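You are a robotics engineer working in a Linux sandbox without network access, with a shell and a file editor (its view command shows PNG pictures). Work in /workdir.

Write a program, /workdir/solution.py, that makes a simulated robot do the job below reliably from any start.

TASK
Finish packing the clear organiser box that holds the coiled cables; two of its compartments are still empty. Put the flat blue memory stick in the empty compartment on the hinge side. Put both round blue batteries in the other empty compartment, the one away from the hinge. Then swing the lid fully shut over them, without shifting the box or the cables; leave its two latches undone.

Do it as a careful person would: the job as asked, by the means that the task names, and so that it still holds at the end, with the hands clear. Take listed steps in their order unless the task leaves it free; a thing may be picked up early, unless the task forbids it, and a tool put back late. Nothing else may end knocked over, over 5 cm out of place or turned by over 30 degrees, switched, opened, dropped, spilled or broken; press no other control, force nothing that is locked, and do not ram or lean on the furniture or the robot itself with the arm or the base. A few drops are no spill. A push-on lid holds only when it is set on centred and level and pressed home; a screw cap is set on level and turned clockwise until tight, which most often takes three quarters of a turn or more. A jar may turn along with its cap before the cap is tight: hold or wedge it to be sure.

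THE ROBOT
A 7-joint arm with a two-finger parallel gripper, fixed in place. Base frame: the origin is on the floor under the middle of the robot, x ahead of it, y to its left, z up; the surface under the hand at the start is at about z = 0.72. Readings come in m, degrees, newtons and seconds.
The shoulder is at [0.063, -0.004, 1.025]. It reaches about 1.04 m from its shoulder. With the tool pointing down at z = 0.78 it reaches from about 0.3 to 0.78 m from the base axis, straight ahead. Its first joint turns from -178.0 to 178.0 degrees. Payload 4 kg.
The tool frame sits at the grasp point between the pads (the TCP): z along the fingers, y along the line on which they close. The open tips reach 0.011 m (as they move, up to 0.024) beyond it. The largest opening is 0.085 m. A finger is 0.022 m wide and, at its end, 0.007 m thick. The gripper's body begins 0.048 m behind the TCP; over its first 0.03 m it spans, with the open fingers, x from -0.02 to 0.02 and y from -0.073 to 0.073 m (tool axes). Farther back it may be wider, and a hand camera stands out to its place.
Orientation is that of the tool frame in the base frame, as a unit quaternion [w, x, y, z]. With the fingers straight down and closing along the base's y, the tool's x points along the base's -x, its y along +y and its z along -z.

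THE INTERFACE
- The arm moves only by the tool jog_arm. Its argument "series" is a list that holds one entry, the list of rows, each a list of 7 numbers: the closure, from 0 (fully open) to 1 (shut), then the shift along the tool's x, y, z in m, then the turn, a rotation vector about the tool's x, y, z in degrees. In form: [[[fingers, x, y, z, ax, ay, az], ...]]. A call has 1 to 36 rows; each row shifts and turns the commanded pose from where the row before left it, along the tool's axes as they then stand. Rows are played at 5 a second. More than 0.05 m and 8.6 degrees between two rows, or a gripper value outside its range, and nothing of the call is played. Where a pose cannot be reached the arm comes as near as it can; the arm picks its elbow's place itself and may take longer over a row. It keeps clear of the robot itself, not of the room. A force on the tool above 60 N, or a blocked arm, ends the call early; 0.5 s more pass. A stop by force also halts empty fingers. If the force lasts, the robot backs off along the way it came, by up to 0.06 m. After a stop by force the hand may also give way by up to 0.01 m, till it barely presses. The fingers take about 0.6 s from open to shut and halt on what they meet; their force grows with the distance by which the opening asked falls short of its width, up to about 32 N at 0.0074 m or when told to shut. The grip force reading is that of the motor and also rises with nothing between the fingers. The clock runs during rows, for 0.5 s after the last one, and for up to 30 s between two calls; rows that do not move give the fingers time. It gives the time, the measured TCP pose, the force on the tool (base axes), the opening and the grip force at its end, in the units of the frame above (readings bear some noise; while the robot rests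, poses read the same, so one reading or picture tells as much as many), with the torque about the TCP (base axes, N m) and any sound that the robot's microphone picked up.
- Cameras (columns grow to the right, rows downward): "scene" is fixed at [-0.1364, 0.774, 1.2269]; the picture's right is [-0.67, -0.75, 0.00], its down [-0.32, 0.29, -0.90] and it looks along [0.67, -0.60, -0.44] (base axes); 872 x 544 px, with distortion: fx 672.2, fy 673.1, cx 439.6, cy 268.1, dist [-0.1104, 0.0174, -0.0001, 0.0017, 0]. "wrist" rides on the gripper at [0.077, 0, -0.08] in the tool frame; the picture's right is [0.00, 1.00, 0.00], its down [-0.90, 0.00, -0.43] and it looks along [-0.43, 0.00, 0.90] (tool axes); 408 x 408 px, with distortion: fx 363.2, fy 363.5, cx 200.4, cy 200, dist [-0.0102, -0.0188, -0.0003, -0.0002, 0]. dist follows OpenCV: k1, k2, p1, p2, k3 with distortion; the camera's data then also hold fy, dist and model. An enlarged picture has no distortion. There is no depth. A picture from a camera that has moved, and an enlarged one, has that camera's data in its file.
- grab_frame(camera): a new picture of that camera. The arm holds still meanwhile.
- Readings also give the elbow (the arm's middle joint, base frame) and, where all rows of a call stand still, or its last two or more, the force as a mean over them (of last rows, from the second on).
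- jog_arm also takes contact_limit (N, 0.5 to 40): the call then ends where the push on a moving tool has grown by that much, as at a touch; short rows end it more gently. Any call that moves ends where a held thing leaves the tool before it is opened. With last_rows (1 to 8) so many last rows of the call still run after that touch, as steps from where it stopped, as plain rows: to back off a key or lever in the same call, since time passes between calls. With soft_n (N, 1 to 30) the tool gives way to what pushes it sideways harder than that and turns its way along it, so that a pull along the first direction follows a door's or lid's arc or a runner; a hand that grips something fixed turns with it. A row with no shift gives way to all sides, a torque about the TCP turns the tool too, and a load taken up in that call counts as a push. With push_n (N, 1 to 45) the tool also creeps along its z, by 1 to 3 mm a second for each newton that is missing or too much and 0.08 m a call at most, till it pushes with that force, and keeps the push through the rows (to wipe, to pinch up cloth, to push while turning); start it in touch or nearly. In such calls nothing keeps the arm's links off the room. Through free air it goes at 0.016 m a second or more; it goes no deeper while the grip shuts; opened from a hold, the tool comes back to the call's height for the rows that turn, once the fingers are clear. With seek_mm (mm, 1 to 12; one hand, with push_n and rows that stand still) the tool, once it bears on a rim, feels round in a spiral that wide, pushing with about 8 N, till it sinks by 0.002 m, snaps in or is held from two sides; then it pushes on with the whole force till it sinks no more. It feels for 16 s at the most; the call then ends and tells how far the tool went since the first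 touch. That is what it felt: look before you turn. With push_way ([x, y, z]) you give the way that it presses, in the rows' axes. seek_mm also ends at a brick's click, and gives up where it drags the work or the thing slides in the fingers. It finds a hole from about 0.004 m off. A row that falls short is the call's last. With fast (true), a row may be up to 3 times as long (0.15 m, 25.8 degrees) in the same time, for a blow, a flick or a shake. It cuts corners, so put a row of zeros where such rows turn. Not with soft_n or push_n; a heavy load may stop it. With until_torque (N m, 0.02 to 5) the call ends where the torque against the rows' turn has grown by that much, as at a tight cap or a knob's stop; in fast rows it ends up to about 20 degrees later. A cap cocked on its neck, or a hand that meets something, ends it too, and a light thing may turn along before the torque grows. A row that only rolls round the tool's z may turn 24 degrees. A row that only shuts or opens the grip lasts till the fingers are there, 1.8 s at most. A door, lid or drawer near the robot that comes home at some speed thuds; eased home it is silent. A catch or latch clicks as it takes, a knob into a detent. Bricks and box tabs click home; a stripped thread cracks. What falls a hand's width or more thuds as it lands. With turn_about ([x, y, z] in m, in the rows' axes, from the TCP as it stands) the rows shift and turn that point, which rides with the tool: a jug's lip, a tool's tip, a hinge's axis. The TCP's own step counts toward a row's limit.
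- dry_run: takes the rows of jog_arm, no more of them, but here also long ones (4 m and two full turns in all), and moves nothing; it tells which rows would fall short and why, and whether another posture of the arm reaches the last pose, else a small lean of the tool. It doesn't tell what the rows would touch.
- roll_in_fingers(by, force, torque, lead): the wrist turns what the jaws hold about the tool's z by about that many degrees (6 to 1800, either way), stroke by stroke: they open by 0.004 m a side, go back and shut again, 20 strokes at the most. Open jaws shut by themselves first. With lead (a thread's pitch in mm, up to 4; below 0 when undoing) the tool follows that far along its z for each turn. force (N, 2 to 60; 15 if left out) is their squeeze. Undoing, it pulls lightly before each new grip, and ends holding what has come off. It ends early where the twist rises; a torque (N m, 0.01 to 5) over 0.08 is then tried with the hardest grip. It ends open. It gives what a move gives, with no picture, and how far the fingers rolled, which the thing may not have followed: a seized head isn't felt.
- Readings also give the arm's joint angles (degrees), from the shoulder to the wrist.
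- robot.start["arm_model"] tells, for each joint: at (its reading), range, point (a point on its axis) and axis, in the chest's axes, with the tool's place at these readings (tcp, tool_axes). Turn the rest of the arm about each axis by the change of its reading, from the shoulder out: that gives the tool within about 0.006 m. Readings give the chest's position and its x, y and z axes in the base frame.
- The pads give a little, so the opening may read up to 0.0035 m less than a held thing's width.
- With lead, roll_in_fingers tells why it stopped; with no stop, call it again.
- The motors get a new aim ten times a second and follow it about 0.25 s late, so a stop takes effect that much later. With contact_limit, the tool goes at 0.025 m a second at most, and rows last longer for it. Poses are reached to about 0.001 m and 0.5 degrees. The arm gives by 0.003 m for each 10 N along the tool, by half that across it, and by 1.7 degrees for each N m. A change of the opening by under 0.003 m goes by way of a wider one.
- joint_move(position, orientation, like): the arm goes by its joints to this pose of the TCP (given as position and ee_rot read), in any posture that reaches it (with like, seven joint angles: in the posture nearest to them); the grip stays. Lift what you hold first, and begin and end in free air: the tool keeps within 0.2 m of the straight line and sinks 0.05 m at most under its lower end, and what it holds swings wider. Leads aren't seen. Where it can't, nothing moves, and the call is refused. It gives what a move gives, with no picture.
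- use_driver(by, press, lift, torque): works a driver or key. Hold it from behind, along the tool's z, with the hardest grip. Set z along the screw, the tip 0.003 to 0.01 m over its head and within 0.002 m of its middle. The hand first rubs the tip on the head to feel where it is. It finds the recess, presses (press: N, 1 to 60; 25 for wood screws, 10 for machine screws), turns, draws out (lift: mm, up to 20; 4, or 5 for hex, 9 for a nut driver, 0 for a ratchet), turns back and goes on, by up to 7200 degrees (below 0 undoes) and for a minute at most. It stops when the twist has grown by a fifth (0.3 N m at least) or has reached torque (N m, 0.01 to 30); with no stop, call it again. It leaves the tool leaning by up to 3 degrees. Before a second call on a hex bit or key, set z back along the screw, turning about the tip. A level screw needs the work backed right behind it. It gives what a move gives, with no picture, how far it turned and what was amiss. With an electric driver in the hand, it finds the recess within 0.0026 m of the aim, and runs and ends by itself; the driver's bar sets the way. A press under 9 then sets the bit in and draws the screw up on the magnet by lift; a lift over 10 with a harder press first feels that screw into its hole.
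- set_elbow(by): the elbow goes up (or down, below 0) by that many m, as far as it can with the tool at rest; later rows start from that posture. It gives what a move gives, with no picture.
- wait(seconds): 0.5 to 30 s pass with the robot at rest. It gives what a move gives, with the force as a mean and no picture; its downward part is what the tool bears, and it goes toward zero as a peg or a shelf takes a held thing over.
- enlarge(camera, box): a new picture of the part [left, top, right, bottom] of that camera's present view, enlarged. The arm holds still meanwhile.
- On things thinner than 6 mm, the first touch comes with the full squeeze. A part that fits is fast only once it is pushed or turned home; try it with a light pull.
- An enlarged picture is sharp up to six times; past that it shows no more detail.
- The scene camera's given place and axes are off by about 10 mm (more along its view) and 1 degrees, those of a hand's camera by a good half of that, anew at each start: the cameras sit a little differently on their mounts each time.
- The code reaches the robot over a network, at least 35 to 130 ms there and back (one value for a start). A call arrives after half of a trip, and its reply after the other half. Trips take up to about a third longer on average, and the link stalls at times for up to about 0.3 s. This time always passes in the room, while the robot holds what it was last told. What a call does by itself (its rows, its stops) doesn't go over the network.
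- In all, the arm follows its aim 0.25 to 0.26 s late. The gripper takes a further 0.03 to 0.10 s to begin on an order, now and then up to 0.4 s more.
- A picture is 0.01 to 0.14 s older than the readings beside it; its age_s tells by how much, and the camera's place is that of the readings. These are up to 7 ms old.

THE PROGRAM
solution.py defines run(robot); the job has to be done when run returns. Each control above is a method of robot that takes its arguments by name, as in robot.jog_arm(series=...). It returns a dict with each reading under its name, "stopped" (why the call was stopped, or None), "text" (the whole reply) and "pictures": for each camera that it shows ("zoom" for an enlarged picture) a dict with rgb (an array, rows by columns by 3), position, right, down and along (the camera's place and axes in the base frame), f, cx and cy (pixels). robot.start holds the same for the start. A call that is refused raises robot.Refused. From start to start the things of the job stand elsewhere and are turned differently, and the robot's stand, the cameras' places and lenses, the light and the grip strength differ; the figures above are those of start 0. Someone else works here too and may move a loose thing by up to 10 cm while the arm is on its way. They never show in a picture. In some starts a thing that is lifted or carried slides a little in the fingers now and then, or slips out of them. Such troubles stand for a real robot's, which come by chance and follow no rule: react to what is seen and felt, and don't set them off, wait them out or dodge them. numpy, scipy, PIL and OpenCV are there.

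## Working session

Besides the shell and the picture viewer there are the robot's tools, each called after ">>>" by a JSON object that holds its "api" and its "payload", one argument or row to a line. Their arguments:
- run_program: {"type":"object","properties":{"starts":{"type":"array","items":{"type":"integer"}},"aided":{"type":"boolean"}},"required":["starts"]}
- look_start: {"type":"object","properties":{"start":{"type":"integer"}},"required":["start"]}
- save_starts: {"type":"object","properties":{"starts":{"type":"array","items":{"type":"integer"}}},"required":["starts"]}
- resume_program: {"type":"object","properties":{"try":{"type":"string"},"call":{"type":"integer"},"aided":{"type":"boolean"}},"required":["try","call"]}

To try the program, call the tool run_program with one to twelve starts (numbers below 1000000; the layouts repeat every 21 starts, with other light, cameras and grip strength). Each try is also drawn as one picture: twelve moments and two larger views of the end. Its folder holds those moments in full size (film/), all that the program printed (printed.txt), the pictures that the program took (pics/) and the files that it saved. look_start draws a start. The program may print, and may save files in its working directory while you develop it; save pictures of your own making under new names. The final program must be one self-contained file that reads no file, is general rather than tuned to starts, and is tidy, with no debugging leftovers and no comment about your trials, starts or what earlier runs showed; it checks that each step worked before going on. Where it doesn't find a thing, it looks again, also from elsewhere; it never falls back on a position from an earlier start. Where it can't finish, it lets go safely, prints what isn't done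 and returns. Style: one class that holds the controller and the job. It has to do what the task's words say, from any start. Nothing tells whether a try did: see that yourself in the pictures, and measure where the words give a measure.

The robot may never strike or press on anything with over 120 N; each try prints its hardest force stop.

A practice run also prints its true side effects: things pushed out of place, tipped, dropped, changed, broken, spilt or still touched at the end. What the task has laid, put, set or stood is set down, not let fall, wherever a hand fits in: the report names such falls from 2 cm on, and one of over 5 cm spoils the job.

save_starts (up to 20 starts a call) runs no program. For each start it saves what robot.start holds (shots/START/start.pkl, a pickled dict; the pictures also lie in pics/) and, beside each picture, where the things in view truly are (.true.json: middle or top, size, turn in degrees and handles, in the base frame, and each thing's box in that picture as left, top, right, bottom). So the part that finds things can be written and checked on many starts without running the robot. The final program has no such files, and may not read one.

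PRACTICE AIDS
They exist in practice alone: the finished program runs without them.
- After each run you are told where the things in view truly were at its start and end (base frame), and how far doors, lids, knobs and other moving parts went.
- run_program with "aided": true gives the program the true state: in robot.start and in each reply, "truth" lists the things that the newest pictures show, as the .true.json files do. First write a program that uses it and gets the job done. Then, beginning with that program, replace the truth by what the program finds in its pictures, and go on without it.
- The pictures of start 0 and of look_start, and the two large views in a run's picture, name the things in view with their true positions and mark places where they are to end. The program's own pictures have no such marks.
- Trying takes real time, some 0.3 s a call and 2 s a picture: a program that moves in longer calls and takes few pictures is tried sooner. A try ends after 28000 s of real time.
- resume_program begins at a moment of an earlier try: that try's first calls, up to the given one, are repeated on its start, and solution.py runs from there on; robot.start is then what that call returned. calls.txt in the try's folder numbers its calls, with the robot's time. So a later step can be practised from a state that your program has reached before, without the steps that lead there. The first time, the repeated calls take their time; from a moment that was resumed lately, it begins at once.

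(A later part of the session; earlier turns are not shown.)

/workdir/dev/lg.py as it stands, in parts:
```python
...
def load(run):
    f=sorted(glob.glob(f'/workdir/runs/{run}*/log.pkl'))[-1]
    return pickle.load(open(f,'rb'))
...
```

>>> {"api": "run_program", "payload": {
  "starts": [53,35,37,39,40,59,21,23,29],
  "aided": true
}}

```text
start 53: the program ran to its end; ended at 322 s after 178 calls; force stops 0; side effects: none; picture: runs/022_start53/film.png
truly, at the start (base frame, m): usb stick middle [0.271, 0.35, 0.724], turned 105.0 degrees; organiser box back right compartment top [0.267, 0.641, 0.722], turned 0.0 degrees; aa battery middle [0.465, 0.474, 0.727], turned 2.0 degrees; organiser box front right compartment top [0.267, 0.578, 0.722], turned 0.0 degrees; aa battery middle [0.609, 0.489, 0.727], turned -17.0 degrees; organiser box lid middle [0.2, 0.68, 0.813], turned to 87.7 degrees (shut 0.0, open 200.0)
truly, at the end (base frame, m): usb stick middle [0.267, 0.64, 0.727], turned -142.0 degrees; organiser box back right compartment top [0.267, 0.642, 0.722], turned 0.0 degrees; aa battery middle [0.267, 0.585, 0.729], turned -2.0 degrees; organiser box front right compartment top [0.267, 0.579, 0.722], turned 0.0 degrees; aa battery middle [0.269, 0.559, 0.729], turned 0.0 degrees; organiser box lid middle [0.2, 0.61, 0.753], turned to -0.0 degrees (shut 0.0, open 200.0); left organiser box latch middle [0.144, 0.536, 0.75], turned to 88.0 degrees (shut 0.0, open 110.0); right organiser box latch middle [0.256, 0.536, 0.75], turned to 88.0 degrees (shut 0.0, open 110.0); coiled ivory cable small plug middle [0.21, 0.554, 0.734], turned -93.0 degrees; coiled ivory cable wide plug middle [0.205, 0.596, 0.734], turned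 -69.0 degrees; coiled ivory cable middle [0.197, 0.577, 0.727]; back middle coiled white cable wide plug middle [0.208, 0.629, 0.734], turned 134.0 degrees; front left coiled white cable wide plug middle [0.133, 0.564, 0.734], turned 123.0 degrees; clear organiser box middle [0.2, 0.608, 0.733], turned 0.0 degrees; back middle coiled white cable small plug middle [0.181, 0.655, 0.741], turned 127.0 degrees; front left coiled white cable middle [0.135, 0.581, 0.727]
truly, parts that move: organiser box lid turns from 0 (shut) to 200 (open) degrees: 87.7 at the start, -0 to 87.8 on the way, -0 at the end; left organiser box latch turns from 0 (shut) to 110 (open) degrees: 88 at the start, 88 to 88 on the way, 88 at the end; right organiser box latch turns from 0 (shut) to 110 (open) degrees: 88 at the start, 88 to 88 on the way, 88 at the end; right bench drawer slides from 0 (shut) to 360 (open) mm: 0 at the start, 0 to 0 on the way, 0 at the end
The stick and both batteries are packed and the lid is shut.

start 35: the program ran to its end; ended at 300 s after 175 calls; force stops 0; side effects: none; picture: runs/022_start35/film.png
truly, at the start (base frame, m): usb stick middle [0.367, 0.674, 0.724], turned 83.0 degrees; organiser box back right compartment top [0.217, 0.608, 0.722], turned 0.0 degrees; aa battery middle [0.458, 0.613, 0.727], turned -96.0 degrees; organiser box front right compartment top [0.217, 0.546, 0.722], turned 0.0 degrees; aa battery middle [0.474, 0.481, 0.727], turned -151.0 degrees; organiser box lid middle [0.15, 0.647, 0.813], turned to 88.0 degrees (shut 0.0, open 200.0); front left coiled white cable wide plug middle [0.082, 0.53, 0.734], turned 121.0 degrees
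truly, at the end (base frame, m): usb stick middle [0.219, 0.608, 0.727], turned 131.0 degrees; organiser box back right compartment top [0.217, 0.609, 0.722], turned 0.0 degrees; aa battery middle [0.218, 0.551, 0.729], turned 180.0 degrees; organiser box front right compartment top [0.217, 0.546, 0.722], turned 0.0 degrees; aa battery middle [0.218, 0.527, 0.729], turned 180.0 degrees; organiser box lid middle [0.15, 0.577, 0.753], turned to -0.0 degrees (shut 0.0, open 200.0); left organiser box latch middle [0.094, 0.504, 0.75], turned to 88.0 degrees (shut 0.0, open 110.0); right organiser box latch middle [0.206, 0.504, 0.75], turned to 88.0 degrees (shut 0.0, open 110.0); coiled ivory cable small plug middle [0.16, 0.521, 0.734], turned -92.0 degrees; coiled ivory cable wide plug middle [0.155, 0.563, 0.734], turned -68.0 degrees; coiled ivory cable middle [0.148, 0.545, 0.727]; back middle coiled white cable wide plug middle [0.157, 0.596, 0.735], turned 134.0 degrees; front left coiled white cable wide plug middle [0.083, 0.531, 0.734], turned 123.0 degrees; clear organiser box middle [0.15, 0.576, 0.733], turned 0.0 degrees; back middle coiled white cable small plug middle [0.131, 0.622, 0.738], turned 128.0 degrees; front left coiled white cable middle [0.085, 0.548, 0.727]
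truly, parts that move: organiser box lid turns from 0 (shut) to 200 (open) degrees: 88 at the start, -0 to 88 on the way, -0 at the end; right organiser box latch turns from 0 (shut) to 110 (open) degrees: 88 at the start, 88 to 88 on the way, 88 at the end; left organiser box latch turns from 0 (shut) to 110 (open) degrees: 88 at the start, 88 to 88 on the way, 88 at the end; right bench drawer slides from 0 (shut) to 360 (open) mm: 0 at the start, 0 to 0 on the way, 0 at the end
The stick and both batteries are packed and the lid is shut.

start 37: the program ran to its end; ended at 320 s after 195 calls; force stops 0; side effects: none; picture: runs/022_start37/film.png
truly, at the start (base frame, m): usb stick middle [0.53, 0.32, 0.724], turned -171.0 degrees; organiser box back right compartment top [0.145, 0.597, 0.722], turned 0.0 degrees; aa battery middle [0.337, 0.5, 0.727], turned -52.0 degrees; organiser box front right compartment top [0.145, 0.534, 0.722], turned 0.0 degrees; aa battery middle [0.536, 0.465, 0.727], turned -158.0 degrees; organiser box lid middle [0.078, 0.635, 0.813], turned to 87.7 degrees (shut 0.0, open 200.0); front left coiled white cable wide plug middle [0.01, 0.518, 0.734], turned 120.0 degrees; coiled ivory cable small plug middle [0.089, 0.509, 0.733], turned -91.0 degrees; marker pen middle [0.178, 0.375, 0.729], turned 0.0 degrees; front left coiled white cable middle [0.013, 0.535, 0.727]; coiled ivory cable middle [0.075, 0.533, 0.727]; front left coiled white cable small plug middle [-0.007, 0.552, 0.734], turned 117.0 degrees; coiled ivory cable wide plug middle [0.084, 0.552, 0.735], turned -70.0 degrees; clear organiser box middle [0.078, 0.563, 0.733], turned 0.0 degrees; back left coiled white cable small plug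 middle [-0.002, 0.579, 0.733], turned -136.0 degrees; back middle coiled white cable wide plug middle [0.085, 0.584, 0.735], turned 133.0 degrees
truly, at the end (base frame, m): usb stick middle [0.149, 0.598, 0.727], turned 131.0 degrees; organiser box back right compartment top [0.145, 0.597, 0.722], turned 0.0 degrees; aa battery middle [0.145, 0.538, 0.729], turned 0.0 degrees; organiser box front right compartment top [0.145, 0.535, 0.722], turned 0.0 degrees; aa battery middle [0.144, 0.511, 0.729], turned 180.0 degrees; organiser box lid middle [0.078, 0.566, 0.753], turned to -0.0 degrees (shut 0.0, open 200.0); right organiser box latch middle [0.134, 0.492, 0.75], turned to 88.0 degrees (shut 0.0, open 110.0); left organiser box latch middle [0.022, 0.492, 0.75], turned to 88.0 degrees (shut 0.0, open 110.0); coiled ivory cable small plug middle [0.089, 0.51, 0.733], turned -91.0 degrees; coiled ivory cable wide plug middle [0.084, 0.552, 0.734], turned -69.0 degrees; coiled ivory cable middle [0.075, 0.533, 0.727]; back middle coiled white cable wide plug middle [0.085, 0.585, 0.734], turned 133.0 degrees; front left coiled white cable wide plug middle [0.01, 0.519, 0.734], turned 120.0 degrees; clear organiser box middle [0.078, 0.564, 0.733], turned 0.0 degrees; front left coiled white cable middle [0.013, 0.536, 0.727]; back middle coiled white cable small plug middle [0.059, 0.611, 0.736], turned 128.0 degrees
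truly, parts that move: organiser box lid turns from 0 (shut) to 200 (open) degrees: 87.7 at the start, -0 to 87.8 on the way, -0 at the end; right organiser box latch turns from 0 (shut) to 110 (open) degrees: 88 at the start, 88 to 88 on the way, 88 at the end; left organiser box latch turns from 0 (shut) to 110 (open) degrees: 88 at the start, 88 to 88 on the way, 88 at the end; right bench drawer slides from 0 (shut) to 360 (open) mm: 0 at the start, 0 to 0 on the way, 0 at the end
The stick and both batteries are packed and the lid is shut.

start 39: the program ran to its end; ended at 5 s after 7 calls; force stops 0; side effects: none; picture: runs/022_start39/film.png
truly, at the start (base frame, m): usb stick middle [0.405, 0.453, 0.724], turned 114.0 degrees; organiser box back right compartment top [0.25, 0.597, 0.722], turned 0.0 degrees; aa battery middle [0.394, 0.646, 0.727], turned 160.0 degrees; organiser box front right compartment top [0.25, 0.534, 0.722], turned 0.0 degrees; aa battery middle [0.677, 0.426, 0.727], turned 142.0 degrees; organiser box lid middle [0.183, 0.635, 0.813], turned to 88.1 degrees (shut 0.0, open 200.0); front left coiled white cable wide plug middle [0.115, 0.518, 0.734], turned 122.0 degrees; front left coiled white cable small plug middle [0.098, 0.551, 0.734], turned 118.0 degrees; front left coiled white cable middle [0.118, 0.536, 0.727]; back left coiled white cable small plug middle [0.103, 0.579, 0.733], turned -137.0 degrees; coiled ivory cable small plug middle [0.193, 0.509, 0.735], turned -92.0 degrees; coiled ivory cable middle [0.18, 0.532, 0.727]; back left coiled white cable wide plug middle [0.134, 0.593, 0.734], turned -151.0 degrees; back left coiled white cable middle [0.114, 0.598, 0.727]; coiled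 ivory cable wide plug middle [0.186, 0.55, 0.734], turned -65.0 degrees; clear organiser box middle [0.183, 0.563, 0.733], turned 0.0 degrees
truly, at the end (base frame, m): usb stick middle [0.405, 0.453, 0.724], turned 114.0 degrees; organiser box back right compartment top [0.25, 0.597, 0.722], turned 0.0 degrees; aa battery middle [0.394, 0.646, 0.727], turned 160.0 degrees; organiser box front right compartment top [0.25, 0.534, 0.722], turned 0.0 degrees; aa battery middle [0.677, 0.426, 0.727], turned 142.0 degrees; organiser box lid middle [0.183, 0.635, 0.813], turned to 88.1 degrees (shut 0.0, open 200.0); front left coiled white cable wide plug middle [0.115, 0.518, 0.734], turned 122.0 degrees; front left coiled white cable small plug middle [0.098, 0.551, 0.734], turned 118.0 degrees; front left coiled white cable middle [0.118, 0.536, 0.727]; back left coiled white cable small plug middle [0.103, 0.579, 0.733], turned -137.0 degrees; coiled ivory cable small plug middle [0.193, 0.509, 0.735], turned -92.0 degrees; back left coiled white cable wide plug middle [0.134, 0.593, 0.734], turned -151.0 degrees; back left coiled white cable middle [0.114, 0.598, 0.727]; coiled ivory cable middle [0.18, 0.532, 0.727]; coiled ivory cable wide plug middle [0.186, 0.55, 0.734], turned -65.0 degrees; clear organiser box middle [0.183, 0.563, 0.733], turned 0.0 degrees
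truly, parts that move: organiser box lid turns from 0 (shut) to 200 (open) degrees: 88.1 at the start, 88.1 to 88.1 on the way, 88.1 at the end
Stopped: it found no way there; nothing moved. Not done: packing a stick, packing a battery, packing a battery, shutting the lid.

start 40: the program ran to its end; ended at 331 s after 201 calls; force stops 0; side effects: none; picture: runs/022_start40/film.png
truly, at the start (base frame, m): usb stick middle [0.482, 0.394, 0.724], turned 104.0 degrees; organiser box back right compartment top [0.127, 0.596, 0.722], turned 0.0 degrees; aa battery middle [0.413, 0.59, 0.727], turned 148.0 degrees; organiser box front right compartment top [0.127, 0.533, 0.722], turned 0.0 degrees; aa battery middle [0.219, 0.47, 0.727], turned 179.0 degrees; organiser box lid middle [0.06, 0.635, 0.813], turned to 87.8 degrees (shut 0.0, open 200.0); marker pen middle [0.16, 0.375, 0.729], turned 0.0 degrees; coiled ivory cable small plug middle [0.071, 0.509, 0.735], turned -92.0 degrees; coiled ivory cable wide plug middle [0.065, 0.551, 0.734], turned -66.0 degrees; coiled ivory cable middle [0.057, 0.532, 0.728]; clear organiser box middle [0.06, 0.563, 0.733], turned 0.0 degrees; back middle coiled white cable wide plug middle [0.064, 0.583, 0.733], turned 130.0 degrees; front left coiled white cable wide plug middle [-0.008, 0.518, 0.734], turned 123.0 degrees; front left coiled white cable middle [-0.004, 0.536, 0.727]; back middle coiled white cable middle [0.062, 0.599, 0.728]; back middle coiled white cable small plug middle [0.041, 0.609, 0.735], turned 129.0 degrees
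truly, at the end (base frame, m): usb stick middle [0.129, 0.597, 0.727], turned -46.0 degrees; organiser box back right compartment top [0.127, 0.597, 0.722], turned 0.0 degrees; aa battery middle [0.125, 0.515, 0.729], turned 180.0 degrees; organiser box front right compartment top [0.127, 0.534, 0.722], turned 0.0 degrees; aa battery middle [0.127, 0.554, 0.729], turned -178.0 degrees; organiser box lid middle [0.06, 0.566, 0.753], turned to -0.0 degrees (shut 0.0, open 200.0); left organiser box latch middle [0.004, 0.493, 0.75], turned to 88.0 degrees (shut 0.0, open 110.0); right organiser box latch middle [0.116, 0.492, 0.75], turned to 88.0 degrees (shut 0.0, open 110.0); coiled ivory cable small plug middle [0.07, 0.51, 0.735], turned -92.0 degrees; coiled ivory cable wide plug middle [0.065, 0.552, 0.734], turned -66.0 degrees; coiled ivory cable middle [0.057, 0.533, 0.727]; back middle coiled white cable wide plug middle [0.064, 0.585, 0.734], turned 131.0 degrees; clear organiser box middle [0.06, 0.564, 0.733], turned 0.0 degrees; front left coiled white cable wide plug middle [-0.007, 0.521, 0.733], turned 124.0 degrees; front left coiled white cable middle [-0.005, 0.537, 0.727]; front left coiled white cable small plug middle [-0.025, 0.555, 0.734], turned 112.0 degrees
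truly, parts that move: organiser box lid turns from 0 (shut) to 200 (open) degrees: 87.8 at the start, -0 to 87.8 on the way, -0 at the end; right organiser box latch turns from 0 (shut) to 110 (open) degrees: 88 at the start, 88 to 88 on the way, 88 at the end; left organiser box latch turns from 0 (shut) to 110 (open) degrees: 88 at the start, 88 to 88 on the way, 88 at the end; right bench drawer slides from 0 (shut) to 360 (open) mm: 0 at the start, 0 to 0 on the way, 0 at the end
The stick and both batteries are packed and the lid is shut.

start 59: the program ran to its end; ended at 336 s after 198 calls; force stops 0; side effects: none; picture: runs/022_start59/film.png
truly, at the start (base frame, m): usb stick middle [0.429, 0.369, 0.724], turned 73.0 degrees; organiser box back right compartment top [0.195, 0.597, 0.722], turned 0.0 degrees; aa battery middle [0.28, 0.527, 0.727], turned 136.0 degrees; organiser box front right compartment top [0.195, 0.534, 0.722], turned 0.0 degrees; aa battery middle [0.401, 0.564, 0.727], turned -92.0 degrees; organiser box lid middle [0.128, 0.635, 0.813], turned to 87.7 degrees (shut 0.0, open 200.0); front left coiled white cable wide plug middle [0.06, 0.518, 0.734], turned 120.0 degrees; coiled ivory cable small plug middle [0.139, 0.509, 0.733], turned -91.0 degrees; front left coiled white cable small plug middle [0.043, 0.552, 0.734], turned 117.0 degrees; front left coiled white cable middle [0.063, 0.535, 0.727]; coiled ivory cable middle [0.125, 0.533, 0.727]; coiled ivory cable wide plug middle [0.134, 0.552, 0.735], turned -70.0 degrees; back left coiled white cable small plug middle [0.048, 0.579, 0.733], turned -136.0 degrees; marker pen middle [0.228, 0.375, 0.729], turned 0.0 degrees; back left coiled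 white cable wide plug middle [0.079, 0.593, 0.734], turned -150.0 degrees; clear organiser box middle [0.128, 0.563, 0.733], turned 0.0 degrees
truly, at the end (base frame, m): usb stick middle [0.197, 0.598, 0.727], turned -48.0 degrees; organiser box back right compartment top [0.195, 0.598, 0.722], turned 0.0 degrees; aa battery middle [0.196, 0.545, 0.729], turned 176.0 degrees; organiser box front right compartment top [0.195, 0.535, 0.722], turned 0.0 degrees; aa battery middle [0.195, 0.513, 0.729], turned -3.0 degrees; organiser box lid middle [0.128, 0.567, 0.753], turned to -0.0 degrees (shut 0.0, open 200.0); right organiser box latch middle [0.184, 0.493, 0.75], turned to 88.0 degrees (shut 0.0, open 110.0); left organiser box latch middle [0.072, 0.493, 0.75], turned to 88.0 degrees (shut 0.0, open 110.0); coiled ivory cable small plug middle [0.139, 0.511, 0.733], turned -92.0 degrees; coiled ivory cable wide plug middle [0.134, 0.553, 0.734], turned -70.0 degrees; coiled ivory cable middle [0.125, 0.534, 0.727]; back middle coiled white cable wide plug middle [0.135, 0.585, 0.734], turned 133.0 degrees; clear organiser box middle [0.128, 0.565, 0.733], turned 0.0 degrees; front left coiled white cable wide plug middle [0.06, 0.52, 0.734], turned 120.0 degrees; front left coiled white cable middle [0.063, 0.537, 0.727]; back middle coiled white cable small plug middle [0.109, 0.612, 0.735], turned 126.0 degrees
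truly, parts that move: organiser box lid turns from 0 (shut) to 200 (open) degrees: 87.7 at the start, -0 to 87.8 on the way, -0 at the end; right organiser box latch turns from 0 (shut) to 110 (open) degrees: 88 at the start, 88 to 88 on the way, 88 at the end; left organiser box latch turns from 0 (shut) to 110 (open) degrees: 88 at the start, 88 to 88 on the way, 88 at the end; right bench drawer slides from 0 (shut) to 360 (open) mm: 0 at the start, 0 to 0 on the way, 0 at the end
The stick and both batteries are packed and the lid is shut.

start 21: the program ran to its end; ended at 317 s after 183 calls; force stops 0; side effects: none; picture: runs/022_start21/film.png
truly, at the start (base frame, m): usb stick middle [0.31, 0.378, 0.724], turned -145.0 degrees; organiser box back right compartment top [0.413, 0.501, 0.722], turned -45.0 degrees; aa battery middle [0.448, 0.305, 0.727], turned -39.0 degrees; organiser box front right compartment top [0.369, 0.456, 0.722], turned -45.0 degrees; aa battery middle [0.651, 0.091, 0.727], turned -74.0 degrees; organiser box lid middle [0.393, 0.575, 0.813], turned to 87.8 degrees (shut 0.0, open 200.0); right organiser box latch middle [0.428, 0.532, 0.887], turned to 88.0 degrees (shut 0.0, open 110.0); marker pen middle [0.28, 0.321, 0.729], turned -45.0 degrees; left organiser box latch middle [0.349, 0.611, 0.887], turned to 88.0 degrees (shut 0.0, open 110.0); coiled ivory cable small plug middle [0.312, 0.479, 0.733], turned -136.0 degrees; coiled ivory cable wide plug middle [0.339, 0.512, 0.734], turned -115.0 degrees; back middle coiled white cable wide plug middle [0.375, 0.524, 0.741], turned 141.0 degrees; coiled ivory cable middle [0.319, 0.505, 0.727]
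truly, at the end (base frame, m): usb stick middle [0.412, 0.5, 0.727], turned 3.0 degrees; organiser box back right compartment top [0.413, 0.501, 0.722], turned -45.0 degrees; aa battery middle [0.375, 0.462, 0.729], turned -46.0 degrees; organiser box front right compartment top [0.369, 0.457, 0.722], turned -45.0 degrees; aa battery middle [0.355, 0.444, 0.729], turned -45.0 degrees; organiser box lid middle [0.344, 0.526, 0.753], turned to -0.0 degrees (shut 0.0, open 200.0); right organiser box latch middle [0.332, 0.434, 0.75], turned to 88.0 degrees (shut 0.0, open 110.0); left organiser box latch middle [0.252, 0.513, 0.75], turned to 88.0 degrees (shut 0.0, open 110.0); coiled ivory cable small plug middle [0.312, 0.479, 0.733], turned -136.0 degrees; coiled ivory cable wide plug middle [0.339, 0.512, 0.734], turned -115.0 degrees; back middle coiled white cable wide plug middle [0.376, 0.524, 0.741], turned 141.0 degrees; coiled ivory cable middle [0.319, 0.505, 0.727]; front left coiled white cable wide plug middle [0.263, 0.541, 0.734], turned 76.0 degrees; clear organiser box middle [0.343, 0.525, 0.733], turned -45.0 degrees; front left coiled white cable middle [0.277, 0.551, 0.727]; back left coiled white cable wide plug middle [0.329, 0.581, 0.734], turned 165.0 degrees
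truly, parts that move: organiser box lid turns from 0 (shut) to 200 (open) degrees: 87.8 at the start, -0 to 87.8 on the way, -0 at the end; right organiser box latch turns from 0 (shut) to 110 (open) degrees: 88 at the start, 88 to 88 on the way, 88 at the end; left organiser box latch turns from 0 (shut) to 110 (open) degrees: 88 at the start, 88 to 88 on the way, 88 at the end; right bench drawer slides from 0 (shut) to 360 (open) mm: 0 at the start, 0 to 0 on the way, 0 at the end
The stick and both batteries are packed and the lid is shut.

start 23: the program ran to its end; ended at 388 s after 249 calls; force stops 0; side effects: none; picture: runs/022_start23/film.png
truly, at the start (base frame, m): usb stick middle [0.597, 0.071, 0.724], turned 1.0 degrees; organiser box back right compartment top [0.547, 0.335, 0.722], turned -90.0 degrees; aa battery middle [0.662, 0.138, 0.727], turned -87.0 degrees; organiser box front right compartment top [0.484, 0.335, 0.722], turned -90.0 degrees; aa battery middle [0.425, 0.22, 0.727], turned 26.0 degrees; organiser box lid middle [0.585, 0.402, 0.813], turned to 87.7 degrees (shut 0.0, open 200.0); marker pen middle [0.325, 0.302, 0.729], turned -90.0 degrees; right organiser box latch middle [0.579, 0.346, 0.887], turned to 88.0 degrees (shut 0.0, open 110.0); left organiser box latch middle [0.579, 0.458, 0.887], turned to 88.0 degrees (shut 0.0, open 110.0); coiled ivory cable small plug middle [0.46, 0.392, 0.733], turned 176.0 degrees; front left coiled white cable wide plug middle [0.468, 0.47, 0.734], turned 30.0 degrees; coiled ivory cable wide plug middle [0.503, 0.402, 0.747], turned -135.0 degrees; coiled ivory cable middle [0.483, 0.402, 0.727]; front left coiled white cable middle [0.486, 0.466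, 0.727]; front left coiled white cable small plug middle [0.501, 0.487, 0.734], turned 29.0 degrees; clear organiser box middle [0.513, 0.402, 0.733], turned -90.0 degrees
truly, at the end (base frame, m): usb stick middle [0.546, 0.339, 0.727], turned 136.0 degrees; organiser box back right compartment top [0.546, 0.334, 0.722], turned -90.0 degrees; aa battery middle [0.46, 0.333, 0.729], turned -90.0 degrees; organiser box front right compartment top [0.484, 0.334, 0.722], turned -90.0 degrees; aa battery middle [0.499, 0.337, 0.729], turned 92.0 degrees; organiser box lid middle [0.515, 0.401, 0.753], turned to -0.0 degrees (shut 0.0, open 200.0); coiled ivory cable wide plug middle [0.503, 0.403, 0.747], turned -133.0 degrees; left organiser box latch middle [0.441, 0.457, 0.75], turned to 88.0 degrees (shut 0.0, open 110.0); right organiser box latch middle [0.441, 0.345, 0.75], turned to 88.0 degrees (shut 0.0, open 110.0); coiled ivory cable small plug middle [0.459, 0.393, 0.733], turned 176.0 degrees; coiled ivory cable middle [0.483, 0.402, 0.727]; back middle coiled white cable wide plug middle [0.533, 0.397, 0.734], turned 42.0 degrees; clear organiser box middle [0.513, 0.401, 0.733], turned -90.0 degrees; front left coiled white cable wide plug middle [0.468, 0.47, 0.734], turned 30.0 degrees; front left coiled white cable middle [0.485, 0.466, 0.727]; back left coiled white cable wide plug middle [0.547, 0.453, 0.735], turned 127.0 degrees
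truly, parts that move: organiser box lid turns from 0 (shut) to 200 (open) degrees: 87.7 at the start, -0 to 87.8 on the way, -0 at the end; right organiser box latch turns from 0 (shut) to 110 (open) degrees: 88 at the start, 88 to 88 on the way, 88 at the end; left organiser box latch turns from 0 (shut) to 110 (open) degrees: 88 at the start, 88 to 88 on the way, 88 at the end; right bench drawer slides from 0 (shut) to 360 (open) mm: 0 at the start, 0 to 0 on the way, 0 at the end
The stick and both batteries are packed and the lid is shut.

start 29: the program ran to its end; ended at 313 s after 179 calls; force stops 0; side effects: none; picture: runs/022_start29/film.png
truly, at the start (base frame, m): usb stick middle [0.285, 0.392, 0.724], turned 79.0 degrees; organiser box back right compartment top [0.267, 0.56, 0.722], turned 0.0 degrees; aa battery middle [0.386, 0.438, 0.727], turned 163.0 degrees; organiser box front right compartment top [0.267, 0.497, 0.722], turned 0.0 degrees; aa battery middle [0.725, 0.515, 0.727], turned -147.0 degrees; organiser box lid middle [0.2, 0.598, 0.813], turned to 87.6 degrees (shut 0.0, open 200.0); coiled ivory cable small plug middle [0.212, 0.472, 0.733], turned -90.0 degrees; coiled ivory cable wide plug middle [0.207, 0.515, 0.734], turned -69.0 degrees; marker pen middle [0.3, 0.338, 0.729], turned 0.0 degrees; coiled ivory cable middle [0.198, 0.496, 0.727]; front left coiled white cable wide plug middle [0.133, 0.481, 0.733], turned 121.0 degrees; clear organiser box middle [0.2, 0.526, 0.733], turned 0.0 degrees; back middle coiled white cable wide plug middle [0.204, 0.546, 0.734], turned 130.0 degrees; front left coiled white cable middle [0.135, 0.499, 0.727]; front left coiled white cable small plug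 middle [0.116, 0.519, 0.734], turned 106.0 degrees; back middle coiled white cable small plug middle [0.18, 0.57, 0.738], turned 134.0 degrees
truly, at the end (base frame, m): usb stick middle [0.266, 0.559, 0.727], turned -48.0 degrees; organiser box back right compartment top [0.267, 0.56, 0.722], turned 0.0 degrees; aa battery middle [0.267, 0.507, 0.729], turned 180.0 degrees; organiser box front right compartment top [0.267, 0.497, 0.722], turned 0.0 degrees; aa battery middle [0.272, 0.489, 0.729], turned 10.0 degrees; organiser box lid middle [0.2, 0.528, 0.753], turned to -0.0 degrees (shut 0.0, open 200.0); right organiser box latch middle [0.256, 0.454, 0.75], turned to 88.0 degrees (shut 0.0, open 110.0); left organiser box latch middle [0.144, 0.454, 0.75], turned to 88.0 degrees (shut 0.0, open 110.0); coiled ivory cable small plug middle [0.212, 0.472, 0.733], turned -90.0 degrees; coiled ivory cable wide plug middle [0.206, 0.515, 0.734], turned -69.0 degrees; coiled ivory cable middle [0.198, 0.496, 0.727]; back middle coiled white cable wide plug middle [0.205, 0.546, 0.734], turned 130.0 degrees; clear organiser box middle [0.2, 0.526, 0.733], turned 0.0 degrees; front left coiled white cable wide plug middle [0.133, 0.482, 0.733], turned 121.0 degrees; back middle coiled white cable small plug middle [0.18, 0.57, 0.738], turned 134.0 degrees; front left coiled white cable middle [0.135, 0.499, 0.727]
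truly, parts that move: organiser box lid turns from 0 (shut) to 200 (open) degrees: 87.6 at the start, -0 to 87.7 on the way, -0 at the end; right organiser box latch turns from 0 (shut) to 110 (open) degrees: 88 at the start, 88 to 88 on the way, 88 at the end; left organiser box latch turns from 0 (shut) to 110 (open) degrees: 88 at the start, 88 to 88 on the way, 88 at the end; right bench drawer slides from 0 (shut) to 360 (open) mm: 0 at the start, 0 to 0 on the way, 0 at the end
The stick and both batteries are packed and the lid is shut.
```

```bash
cd /workdir; python3 dev/odd.py 022 2>&1 | cut -c1-700; cat runs/022_start39/dbg.txt; python3 - <<'EOF'
import sys; sys.path.insert(0,'dev')
from lg import *
L=load('022_start39')
for n,name,a,o in L:
    if name!='state': print(n,name,{k:(len(v[0]) if k=='series' else v) for k,v in a.items()},o.get('position'),o.get('joint angles'),o.get('stopped'),o['text'][:300] if name=='jog_arm' else '')
EOF
```

```text
== 022_start21 moved 180 ends [0.8, 0.4, 0.4] inspects 3
  go [67.6,31.6,10.4] e[-1.3,-0.2,-0.4] [66.7,-25.9,13.4] e[0.1,0.5,-0.1] [67.1,-34.5,23.5] e[0.7,-0.1,-0.4]
  [99] survey ((0.58,),) | [164] thud
== 022_start23 moved 246 ends [3.1, 0.1, 1.3] inspects 7
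  go [62.6,30.6,10.2] e[-0.4,0.1,1.9] [65.7,-26,12.2] e[-0.7,-0.4,1.3] [67.6,-36.4,22.6] e[0.7,0,0.5]
  [38] NOT THERE | [38] PICK False 0.0304 [19.5,44.4,17.7,99.6,-24.1,27.4,13.7] t 66.1 | [67] STOP stopped in row 9: the held thing left the tool; the commanded pose is now the measured one | [110]   ends [0.1,-3.1] true-est [0.3,0,0.7] tilt 6 est -2 | [110]   fit 1 stick [0.7,0,-1.5] [0,3.8,0] misfit 0.1 SLID | [229] thud
== 022_start29 moved  ends [1.9, 1.3, 0.5] inspects 3
  go [66,30,9.8] e[-1.2,0,1.6] [67,-26,11.5] e[-1.1,-0.3,1.2] [68.7,-32.1,22.4] e[-0.3,0,1.9]
  [42]   ends [-0.9,-1.9] true-est [0.3,0,1.5] tilt 6 est -3 | [42]   fit 1 stick [0.5,0,-0.5] [0,3.9,0] misfit 0.1 SLID | [160] thud
== 022_start35 moved 172 ends [3.0, 0.4, 2.4] inspects 3
  go [70,31.9,11.3] e[0.6,0.2,-1.1] [66.3,-26.4,12.2] e[0.8,0.3,0.9] [68,-35.9,23.3] e[-0.9,-0.3,-0.3]
  [40]   ends [-2.5,3] true-est [0.9,-0.1,1.3] tilt 7 est 2 | [40]   fit 1 stick [0.8,0,2.5] [0,0.3,0] misfit 0.0 SLID | [128]   ends [-1.4,2.4] true-est [0.9,-0.2,0.9] tilt 7 est -0 | [128]   fit 1 battery [1,0,1.1] [0,1.9,0] misfit 0.1 SLID | [156] thud
== 022_start37 moved 110 ends [0.9, 0.5, 2.0] inspects 5
  go [70.3,31,10.8] e[-0.2,0.4,0.8] [67.3,-25.4,12.9] e[-0.5,-0.1,0.4] [65.9,-38.7,23.2] e[-0.1,-0.3,0.3]
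  [146]   ends [-1,2] true-est [0.9,0.3,1.7] tilt 0 est -0 | [146]   fit 1 battery [0.8,0,0.7] [0,1.7,0] misfit 0.0 SLID | [176] thud
== 022_start39 moved  ends [] inspects 0
  go
  [4] PUT BACK
== 022_start40 moved 181 ends [3.3, 0.5, 24.0] inspects 5
  go [69.9,30.6,10.7] e[-1.1,0.3,1] [66.7,-26,13] e[0.1,-0.1,-0.1] [65.9,-35.7,24.7] e[-1.1,-0.1,-0.2]
  [61]   ends [0.2,-3.3] true-est [-0.7,0,0.1] tilt 6 est -1 | [61]   fit 1 stick [1,0,-1.6] [0,3.8,0] misfit 0.1 SLID | [150]   ends [1.1,-24] true-est [-1,0.4,-0.3] tilt 29 est -4
== 022_start53 moved  ends [2.7, 0.6, 0.2, 0.4] inspects 3
  go [65.6,30.6,12.6] e[-0.2,-0.1,2.1] [67.1,-25.8,12.6] e[-0.7,0.4,0.5] [68.4,-35.4,22.1] e[0.5,0.1,0.8]
  [42]   ends [0.4,-2.7] true-est [0.7,-0.3,1.1] tilt 12 est -7 | [42]   fit 1 stick [1,0,-1.3] [0,3,0] misfit 0.1 SLID | [159] thud
== 022_start59 moved 178 ends [2.7, 0.4, 35.9] inspects 5
  go [70,31.9,11] e[-0.7,0.1,0.5] [67.8,-25.8,14] e[0.4,-0.3,-0.2] [68.7,-34.4,23.6] e[-0.3,-0.3,0.4]
  [60]   ends [-0.4,-2.7] true-est [-0.1,-0.2,-0.9] tilt 6 est -6 | [60]   fit 1 stick [0.7,0,-1.1] [0,4.1,0] misfit 0.1 SLID | [145]   ends [-1,-35.9] true-est [0,0.1,0.6] tilt 7 est 0 | [179] thud
022_start21 {'pen': 0, 'cable': 1, 'box': 1} F2
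022_start23 [67 LOST usb after 4s at [0.557, 0.155, 0.724] tilt 0] {'pen': 0, 'cable': 1, 'box': 1} F6
022_start29 {'cable': 1, 'pen': 0, 'box': 0} F3
022_start35 {'cable': 1, 'pen': 0, 'box': 1} F3
022_start37 {'cable': 4, 'pen': 0, 'box': 1} F2
022_start39 {'cable': 0, 'box': 0} F2
022_start40 {'pen': 0, 'cable': 4, 'box': 1} F3
022_start53 {'pen': 0, 'cable': 1, 'box': 0} F3
022_start59 {'cable': 5, 'pen': 0, 'box': 2} F3

[0] survey ((0.58, 0.45, 0.68),)
[4] PUT BACK
1 jog_arm {'series': 1} [-0.0279, 0.3754, 1.0634] [86.7, 11.8, -20.2, 90.8, 4.1, 78.1, 72.6] None clock: 0.8
position: [-0.0279, 0.3754, 1.0634]
ee_rot: [0.0, 0.0, 1.0, 0.0]
wrist_force: [0.6, -0.4, -0.8]
mean force: [-0.04, 0.06, 0.32]
ft_torque: [0.02, -0.01, 0.01]
grip_width: 0.0851
grip_force: 0.0
joint angles: [86.7, 11.8, -20.2, 90.8, 4.1, 78.1, 72.6]
elbow: [0.0685, 0.0844, 1.4357]
joints
2 grab_frame {'camera': 'scene'} None None None 
3 jog_arm {'series': 15} [-0.0326, 0.3943, 1.0733] [87.7, 11.7, -19.1, 89.1, 4.1, 76.5, 63.1] None clock: 2.1
position: [-0.0326, 0.3943, 1.0733]
ee_rot: [-0.009, 0.085, 0.996, 0.028]
wrist_force: [0.0, 0.7, 0.7]
ft_torque: [0.05, 0.03, 0.01]
grip_width: 0.0851
grip_force: 0.2
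joint angles: [87.7, 11.7, -19.1, 89.1, 4.1, 76.5, 63.1]
elbow: [0.0687, 0.082, 1.4375]
out of reach, approached as far a
4 jog_arm {'series': 4} [-0.0325, 0.3942, 1.0734] [87.7, 11.6, -19.1, 89.2, 4.1, 76.5, 63.2] None clock: 2.9
position: [-0.0325, 0.3942, 1.0734]
ee_rot: [-0.009, 0.084, 0.996, 0.028]
wrist_force: [0.8, -0.4, 0.5]
ft_torque: [-0.02, -0.02, 0.01]
grip_width: 0.0851
grip_force: 0.1
joint angles: [87.7, 11.6, -19.1, 89.2, 4.1, 76.5, 63.2]
elbow: [0.07, 0.0794, 1.4362]
out of reach, approached as far
5 jog_arm {'series': 4} [-0.0325, 0.3942, 1.0733] [87.7, 11.6, -19.1, 89.2, 4.1, 76.5, 63.2] None clock: 3.9
position: [-0.0325, 0.3942, 1.0733]
ee_rot: [-0.009, 0.084, 0.996, 0.028]
wrist_force: [-0.4, 0.1, -0.2]
ft_torque: [-0.02, 0.01, -0.01]
grip_width: 0.0851
grip_force: 0.0
joint angles: [87.7, 11.6, -19.1, 89.2, 4.1, 76.5, 63.2]
elbow: [0.0669, 0.0847, 1.4377]
out of reach, approached as 
6 jog_arm {'series': 1} [-0.0325, 0.3942, 1.0733] [87.7, 11.6, -19.1, 89.2, 4.1, 76.5, 63.2] None clock: 4.7
position: [-0.0325, 0.3942, 1.0733]
ee_rot: [-0.009, 0.084, 0.996, 0.028]
wrist_force: [-0.8, -1.6, 0.8]
mean force: [0.37, 0.02, 0.1]
ft_torque: [0.03, 0.01, -0.03]
grip_width: 0.0851
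grip_force: 0.1
joint angles: [87.7, 11.6, -19.1, 89.2, 4.1, 76.5, 63.2]
elbow: [0.0669, 0.0847, 1.4377]
```

```bash
cd /workdir; python3 - <<'EOF'
import sys; sys.path.insert(0,'dev')
from lg import *
L=load('022_start39')
for n,name,a,o in L:
    if name=='jog_arm' and n in (3,4): print(n,o['text'][300:]); print(np.round(a['series'][0],3)[:3])
EOF
cat runs/022_start39/calls.txt; for r in runs/0{19,20,22}*; do python3 - <<EOF
import pickle
L=pickle.load(open('$r/log.pkl','rb'))
o=L[0][3]; print('$r'[5:],o['position'],o['joint angles'], sum('out of reach' in x[3].get('text','') for x in L if x[1]=='jog_arm'))
EOF
done
```

```text
3 s the arm can: row 2 (row 2: the arm would meet the robot's body; short by 0.006 m and 3.0 degrees)
joints allow a turn about the tool's z of: [0.0, 0.0]
chest position: [0.0, -0.0, 1.0248]
chest axes: [[1.0, 0.0, 0.0], [0.0, 1.0, 0.0], [0.0, 0.0, 1.0]]
[[ 0.000e+00  3.000e-03  1.300e-02 -7.000e-03 -2.040e+00  6.000e-01
   6.401e+00]
 [ 0.000e+00  5.000e-03  1.300e-02 -6.000e-03 -1.960e+00  8.230e-01
   6.401e+00]
 [ 0.000e+00  6.000e-03  1.200e-02 -6.000e-03 -1.856e+00  1.037e+00
   6.401e+00]]
4  as the arm can: row 1 (row 1: the arm would meet the robot's body; short by 0.034 m and 0.0 degrees)
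joints allow a turn about the tool's z of: [0.0, 0.0]
chest position: [0.0, -0.0, 1.0248]
chest axes: [[1.0, 0.0, 0.0], [0.0, 1.0, 0.0], [0.0, 0.0, 1.0]]
[[ 0.     0.001  0.002 -0.033  0.    -0.    -0.   ]
 [ 0.     0.001  0.002 -0.033  0.    -0.    -0.   ]
 [ 0.     0.001  0.002 -0.033  0.    -0.    -0.   ]]
1 0.8 s jog_arm
2 0.9 s grab_frame
3 2.1 s jog_arm
4 2.9 s jog_arm
5 3.9 s jog_arm
6 4.7 s jog_arm
019_start1 [0.2842, 0.2466, 1.1265] [46.6, 2.6, -0.9, 89.1, 0.0, 88.3, 132.5] 0
019_start4 [0.4613, 0.287, 1.0595] [28.0, 26.2, -12.4, 70.7, 5.5, 83.6, 140.2] 0
019_start5 [0.2943, 0.3533, 1.0881] [56.0, 15.3, -0.4, 80.7, 0.1, 84.0, 123.6] 0
019_start6 [0.352, 0.3078, 1.0234] [46.8, 17.2, 0.7, 90.2, -0.2, 72.6, 133.9] 0
019_start7 [0.3262, 0.3239, 1.0798] [51.3, 14.8, 1.2, 82.9, -0.3, 82.3, 129.9] 0
019_start9 [0.4234, 0.1793, 1.1188] [1.4, 15.3, -33.9, 78.0, 8.5, 89.2, 145.6] 0
020_start24 [0.2716, 0.2605, 1.129] [50.1, 2.9, -0.6, 88.3, 0.0, 88.8, 129.3] 0
020_start31 [0.4344, 0.1506, 1.0308] [-19.5, 24.3, -60.0, 91.6, 21.5, 76.7, 136.6] 0
020_start33 [0.0579, 0.4211, 1.1189] [92.1, 14.6, 2.8, 76.0, -0.7, 89.4, 90.6] 0
020_start34 [0.0962, 0.3636, 1.1277] [83.7, 7.0, -0.4, 83.9, 0.0, 89.1, 95.8] 0
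020_start36 [0.365, 0.2687, 1.0307] [33.2, 15.1, -10.5, 92.1, 2.8, 73.1, 135.9] 0
020_start41 [0.2187, 0.4044, 1.0655] [68.2, 17.2, -0.2, 82.3, 0.1, 80.5, 111.5] 0
022_start21 [0.3502, 0.2821, 1.1119] [44.8, 12.4, 1.0, 80.1, -0.2, 87.4, 136.2] 0
022_start23 [0.238, 0.3934, 1.0555] [65.4, 17.1, -0.1, 84.3, 0.0, 78.6, 114.5] 0
022_start29 [0.2249, 0.4007, 1.0702] [66.5, 17.0, -1.3, 81.7, 0.4, 81.3, 112.2] 0
022_start35 [-0.0685, 0.3699, 1.1221] [78.3, 14.3, -40.9, 79.6, 9.3, 89.4, 61.6] 0
022_start37 [0.0306, 0.3751, 1.1211] [93.4, 8.5, -1.1, 83.4, 0.2, 88.1, 85.5] 0
022_start39 [-0.0279, 0.3754, 1.0634] [86.7, 11.8, -20.2, 90.8, 4.1, 78.1, 72.6] 3
022_start40 [0.1457, 0.4358, 1.0481] [75.3, 19.2, -4.9, 82.8, 1.6, 78.1, 99.8] 0
022_start53 [0.481, 0.1405, 1.0657] [-12.1, 25.0, -47.7, 79.3, 18.3, 83.5, 145.1] 0
022_start59 [0.0281, 0.3752, 1.1232] [93.8, 8.6, -1.0, 82.9, 0.1, 88.6, 85.2] 0
```

View /workdir/runs/022_start39/film/00_0s.png

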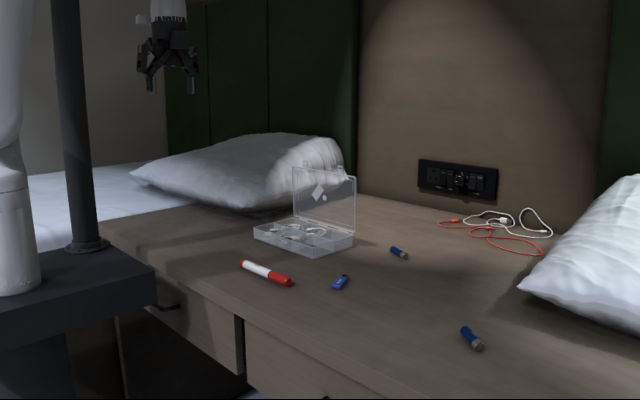

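```bash
cd /workdir; python3 - <<'EOF'
import json,glob
for d in sorted(glob.glob('runs/0[12][0-9]*'))[-28:]:
    try: j=json.load(open(d+'/pics/000_scene.json'))
    except Exception as e: continue
    print(d[5:], j['position'], j['along'])
for i in range(20):
    j=json.load(open(f'shots/{i}/pics/000_scene.json')); print(i,j['position'],j['along'])
EOF
python3 - <<'EOF'
import pickle
s=pickle.load(open('/workdir/shots/18/start.pkl','rb')); print(s.keys()); print(s['text'][:1500]); print(s['arm_model'])
EOF
```

```text
018_start11 [0.6969, -0.2636, 1.2315] [-0.4752, 0.8057, -0.3536]
018_start2 [-0.0475, 0.7084, 1.18] [0.6859, -0.6392, -0.3478]
018_start5 [0.9582, 0.7288, 1.0799] [-0.8922, -0.3833, -0.239]
018_start7 [-0.4032, 0.2556, 1.1735] [0.8886, 0.322, -0.3267]
019_start1 [-0.4232, 0.4887, 1.1979] [0.9182, -0.1434, -0.3692]
019_start4 [-0.4698, 0.1796, 1.231] [0.8387, 0.349, -0.4181]
019_start5 [0.9582, 0.7288, 1.0799] [-0.8922, -0.3833, -0.239]
019_start6 [-0.4192, 0.4277, 1.1698] [0.9447, -0.0734, -0.3197]
019_start7 [-0.4032, 0.2556, 1.1735] [0.8886, 0.322, -0.3267]
019_start9 [-0.3579, 0.3159, 1.1466] [0.9561, 0.1015, -0.2749]
020_start24 [0.9816, 0.6534, 1.2274] [-0.7998, -0.3956, -0.4515]
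020_start31 [1.034, 0.1174, 1.1208] [-0.9203, 0.3046, -0.2455]
020_start33 [0.5277, -0.3083, 1.1602] [-0.3392, 0.8861, -0.316]
020_start34 [1.0621, 0.775, 1.1638] [-0.8338, -0.401, -0.3793]
020_start36 [0.9108, 0.2965, 1.1069] [-0.958, 0.0847, -0.2739]
020_start41 [0.6893, -0.3089, 1.1601] [-0.4872, 0.8005, -0.349]
021_start32 [-0.3779, 0.6059, 1.2109] [0.8763, -0.2664, -0.4014]
021_start38 [0.9424, 0.5404, 1.1966] [-0.8978, -0.1989, -0.3929]
021_start52 [1.0174, 0.6359, 1.1106] [-0.8833, -0.3749, -0.2815]
022_start21 [-0.2867, 0.5182, 1.2637] [0.8656, -0.2229, -0.4484]
022_start23 [0.023, 0.7923, 1.1076] [0.6096, -0.7502, -0.2561]
022_start29 [0.7584, -0.3664, 1.1314] [-0.4127, 0.8818, -0.2284]
022_start35 [0.8809, 0.1923, 1.2532] [-0.8057, 0.3718, -0.4612]
022_start37 [0.7816, -0.1707, 1.2626] [-0.5987, 0.6692, -0.4402]
022_start39 [0.9395, -0.1349, 1.062] [-0.6821, 0.6964, -0.2233]
022_start40 [0.7078, -0.2146, 1.1002] [-0.5935, 0.7543, -0.2806]
022_start53 [1.0047, 0.01, 1.1969] [-0.817, 0.4487, -0.3621]
022_start59 [0.9433, 0.1368, 1.1043] [-0.9072, 0.3204, -0.2724]
0 [-0.1364, 0.774, 1.2269] [0.671, -0.6002, -0.4354]
1 [-0.4232, 0.4887, 1.1979] [0.9182, -0.1434, -0.3692]
2 [-0.0475, 0.7084, 1.18] [0.6859, -0.6392, -0.3478]
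3 [0.6411, -0.3401, 1.1609] [-0.4448, 0.8389, -0.3136]
4 [-0.4698, 0.1796, 1.231] [0.8387, 0.349, -0.4181]
5 [0.9582, 0.7288, 1.0799] [-0.8922, -0.3833, -0.239]
6 [-0.4192, 0.4277, 1.1698] [0.9447, -0.0734, -0.3197]
7 [-0.4032, 0.2556, 1.1735] [0.8886, 0.322, -0.3267]
8 [1.1593, 0.0403, 1.1573] [-0.842, 0.4406, -0.3112]
9 [-0.3579, 0.3159, 1.1466] [0.9561, 0.1015, -0.2749]
10 [0.8655, -0.1946, 1.0523] [-0.7266, 0.6599, -0.1913]
11 [0.6969, -0.2636, 1.2315] [-0.4752, 0.8057, -0.3536]
12 [1.0042, 0.2999, 1.2227] [-0.8922, 0.0688, -0.4464]
13 [1.0331, 0.8621, 1.0741] [-0.8083, -0.5285, -0.2595]
14 [0.8669, 0.0601, 1.0441] [-0.805, 0.5575, -0.203]
15 [-0.8603, 0.4581, 1.3446] [0.9295, -0.0377, -0.3668]
16 [1.0485, 0.373, 1.1552] [-0.9321, -0.0576, -0.3575]
17 [0.9651, 0.3992, 1.1313] [-0.9472, -0.0437, -0.3176]
18 [-0.406, 0.3585, 1.2251] [0.9117, 0.1276, -0.3906]
19 [0.5706, -0.2871, 1.1461] [-0.4338, 0.8411, -0.323]
dict_keys(['stopped', 'text', 'clock', 'position', 'ee_rot', 'wrist_force', 'ft_torque', 'grip_width', 'grip_force', 'joint angles', 'elbow', 'chest position', 'chest axes', 'pictures', 'arm_model'])
clock: 0.0
position: [0.0233, 0.3756, 1.0826]
ee_rot: [0.0, 0.0, 1.0, 0.0]
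wrist_force: [-0.2, -0.9, 0.5]
ft_torque: [-0.01, 0.02, -0.02]
grip_width: 0.0854
grip_force: 0.2
joint angles: [94.4, 9.1, -1.3, 89.7, 0.2, 81.1, 84.4]
elbow: [0.0602, 0.0686, 1.4393]
chest position: [-0.0001, -0.0, 1.0247]
chest axes: [[1.0, 0.0, 0.0], [0.0, 1.0, 0.0], [0.0, 0.0, 1.0]]
{'at': [94.36, 9.13, -1.25, 89.69, 0.21, 81.14, 84.38], 'range': [[-175.0, 175.0], [-126.0, 126.0], [-175.0, 175.0], [2.0, 145.0], [-175.0, 175.0], [-117.0, 117.0], [-175.0, 175.0]], 'point': [[0.06, 0.0, -0.1284], [0.0654, 0.0004, 0.0], [0.0692, 0.0342, 0.2077], [0.0603, 0.0668, 0.4155], [0.0338, 0.2712, 0.3835], [0.0233, 0.3754, 0.3673], [0.0232, 0.3755, 0.1998]], 'axis': [[0.0, 0.0, 1.0], [-0.9971, -0.076, 0.0], [0.0121, -0.1582, -0.9873], [-0.9952, -0.0974, 0.0035], [0.0968, -0.9834, 0.1533], [-0.9952, -0.098, -0.0001], [0.0, -0.0007, 1.0]], 'slides': [False, False, False, False, False, False, False], 'tcp': [0.0232, 0.3756, 0.0578], 'tool_axes': [[-1.0, -0.0001, 0.0], [-0.0001, 1.0, 0.0007], [0.0, 0.0007, -1.0]]}
```

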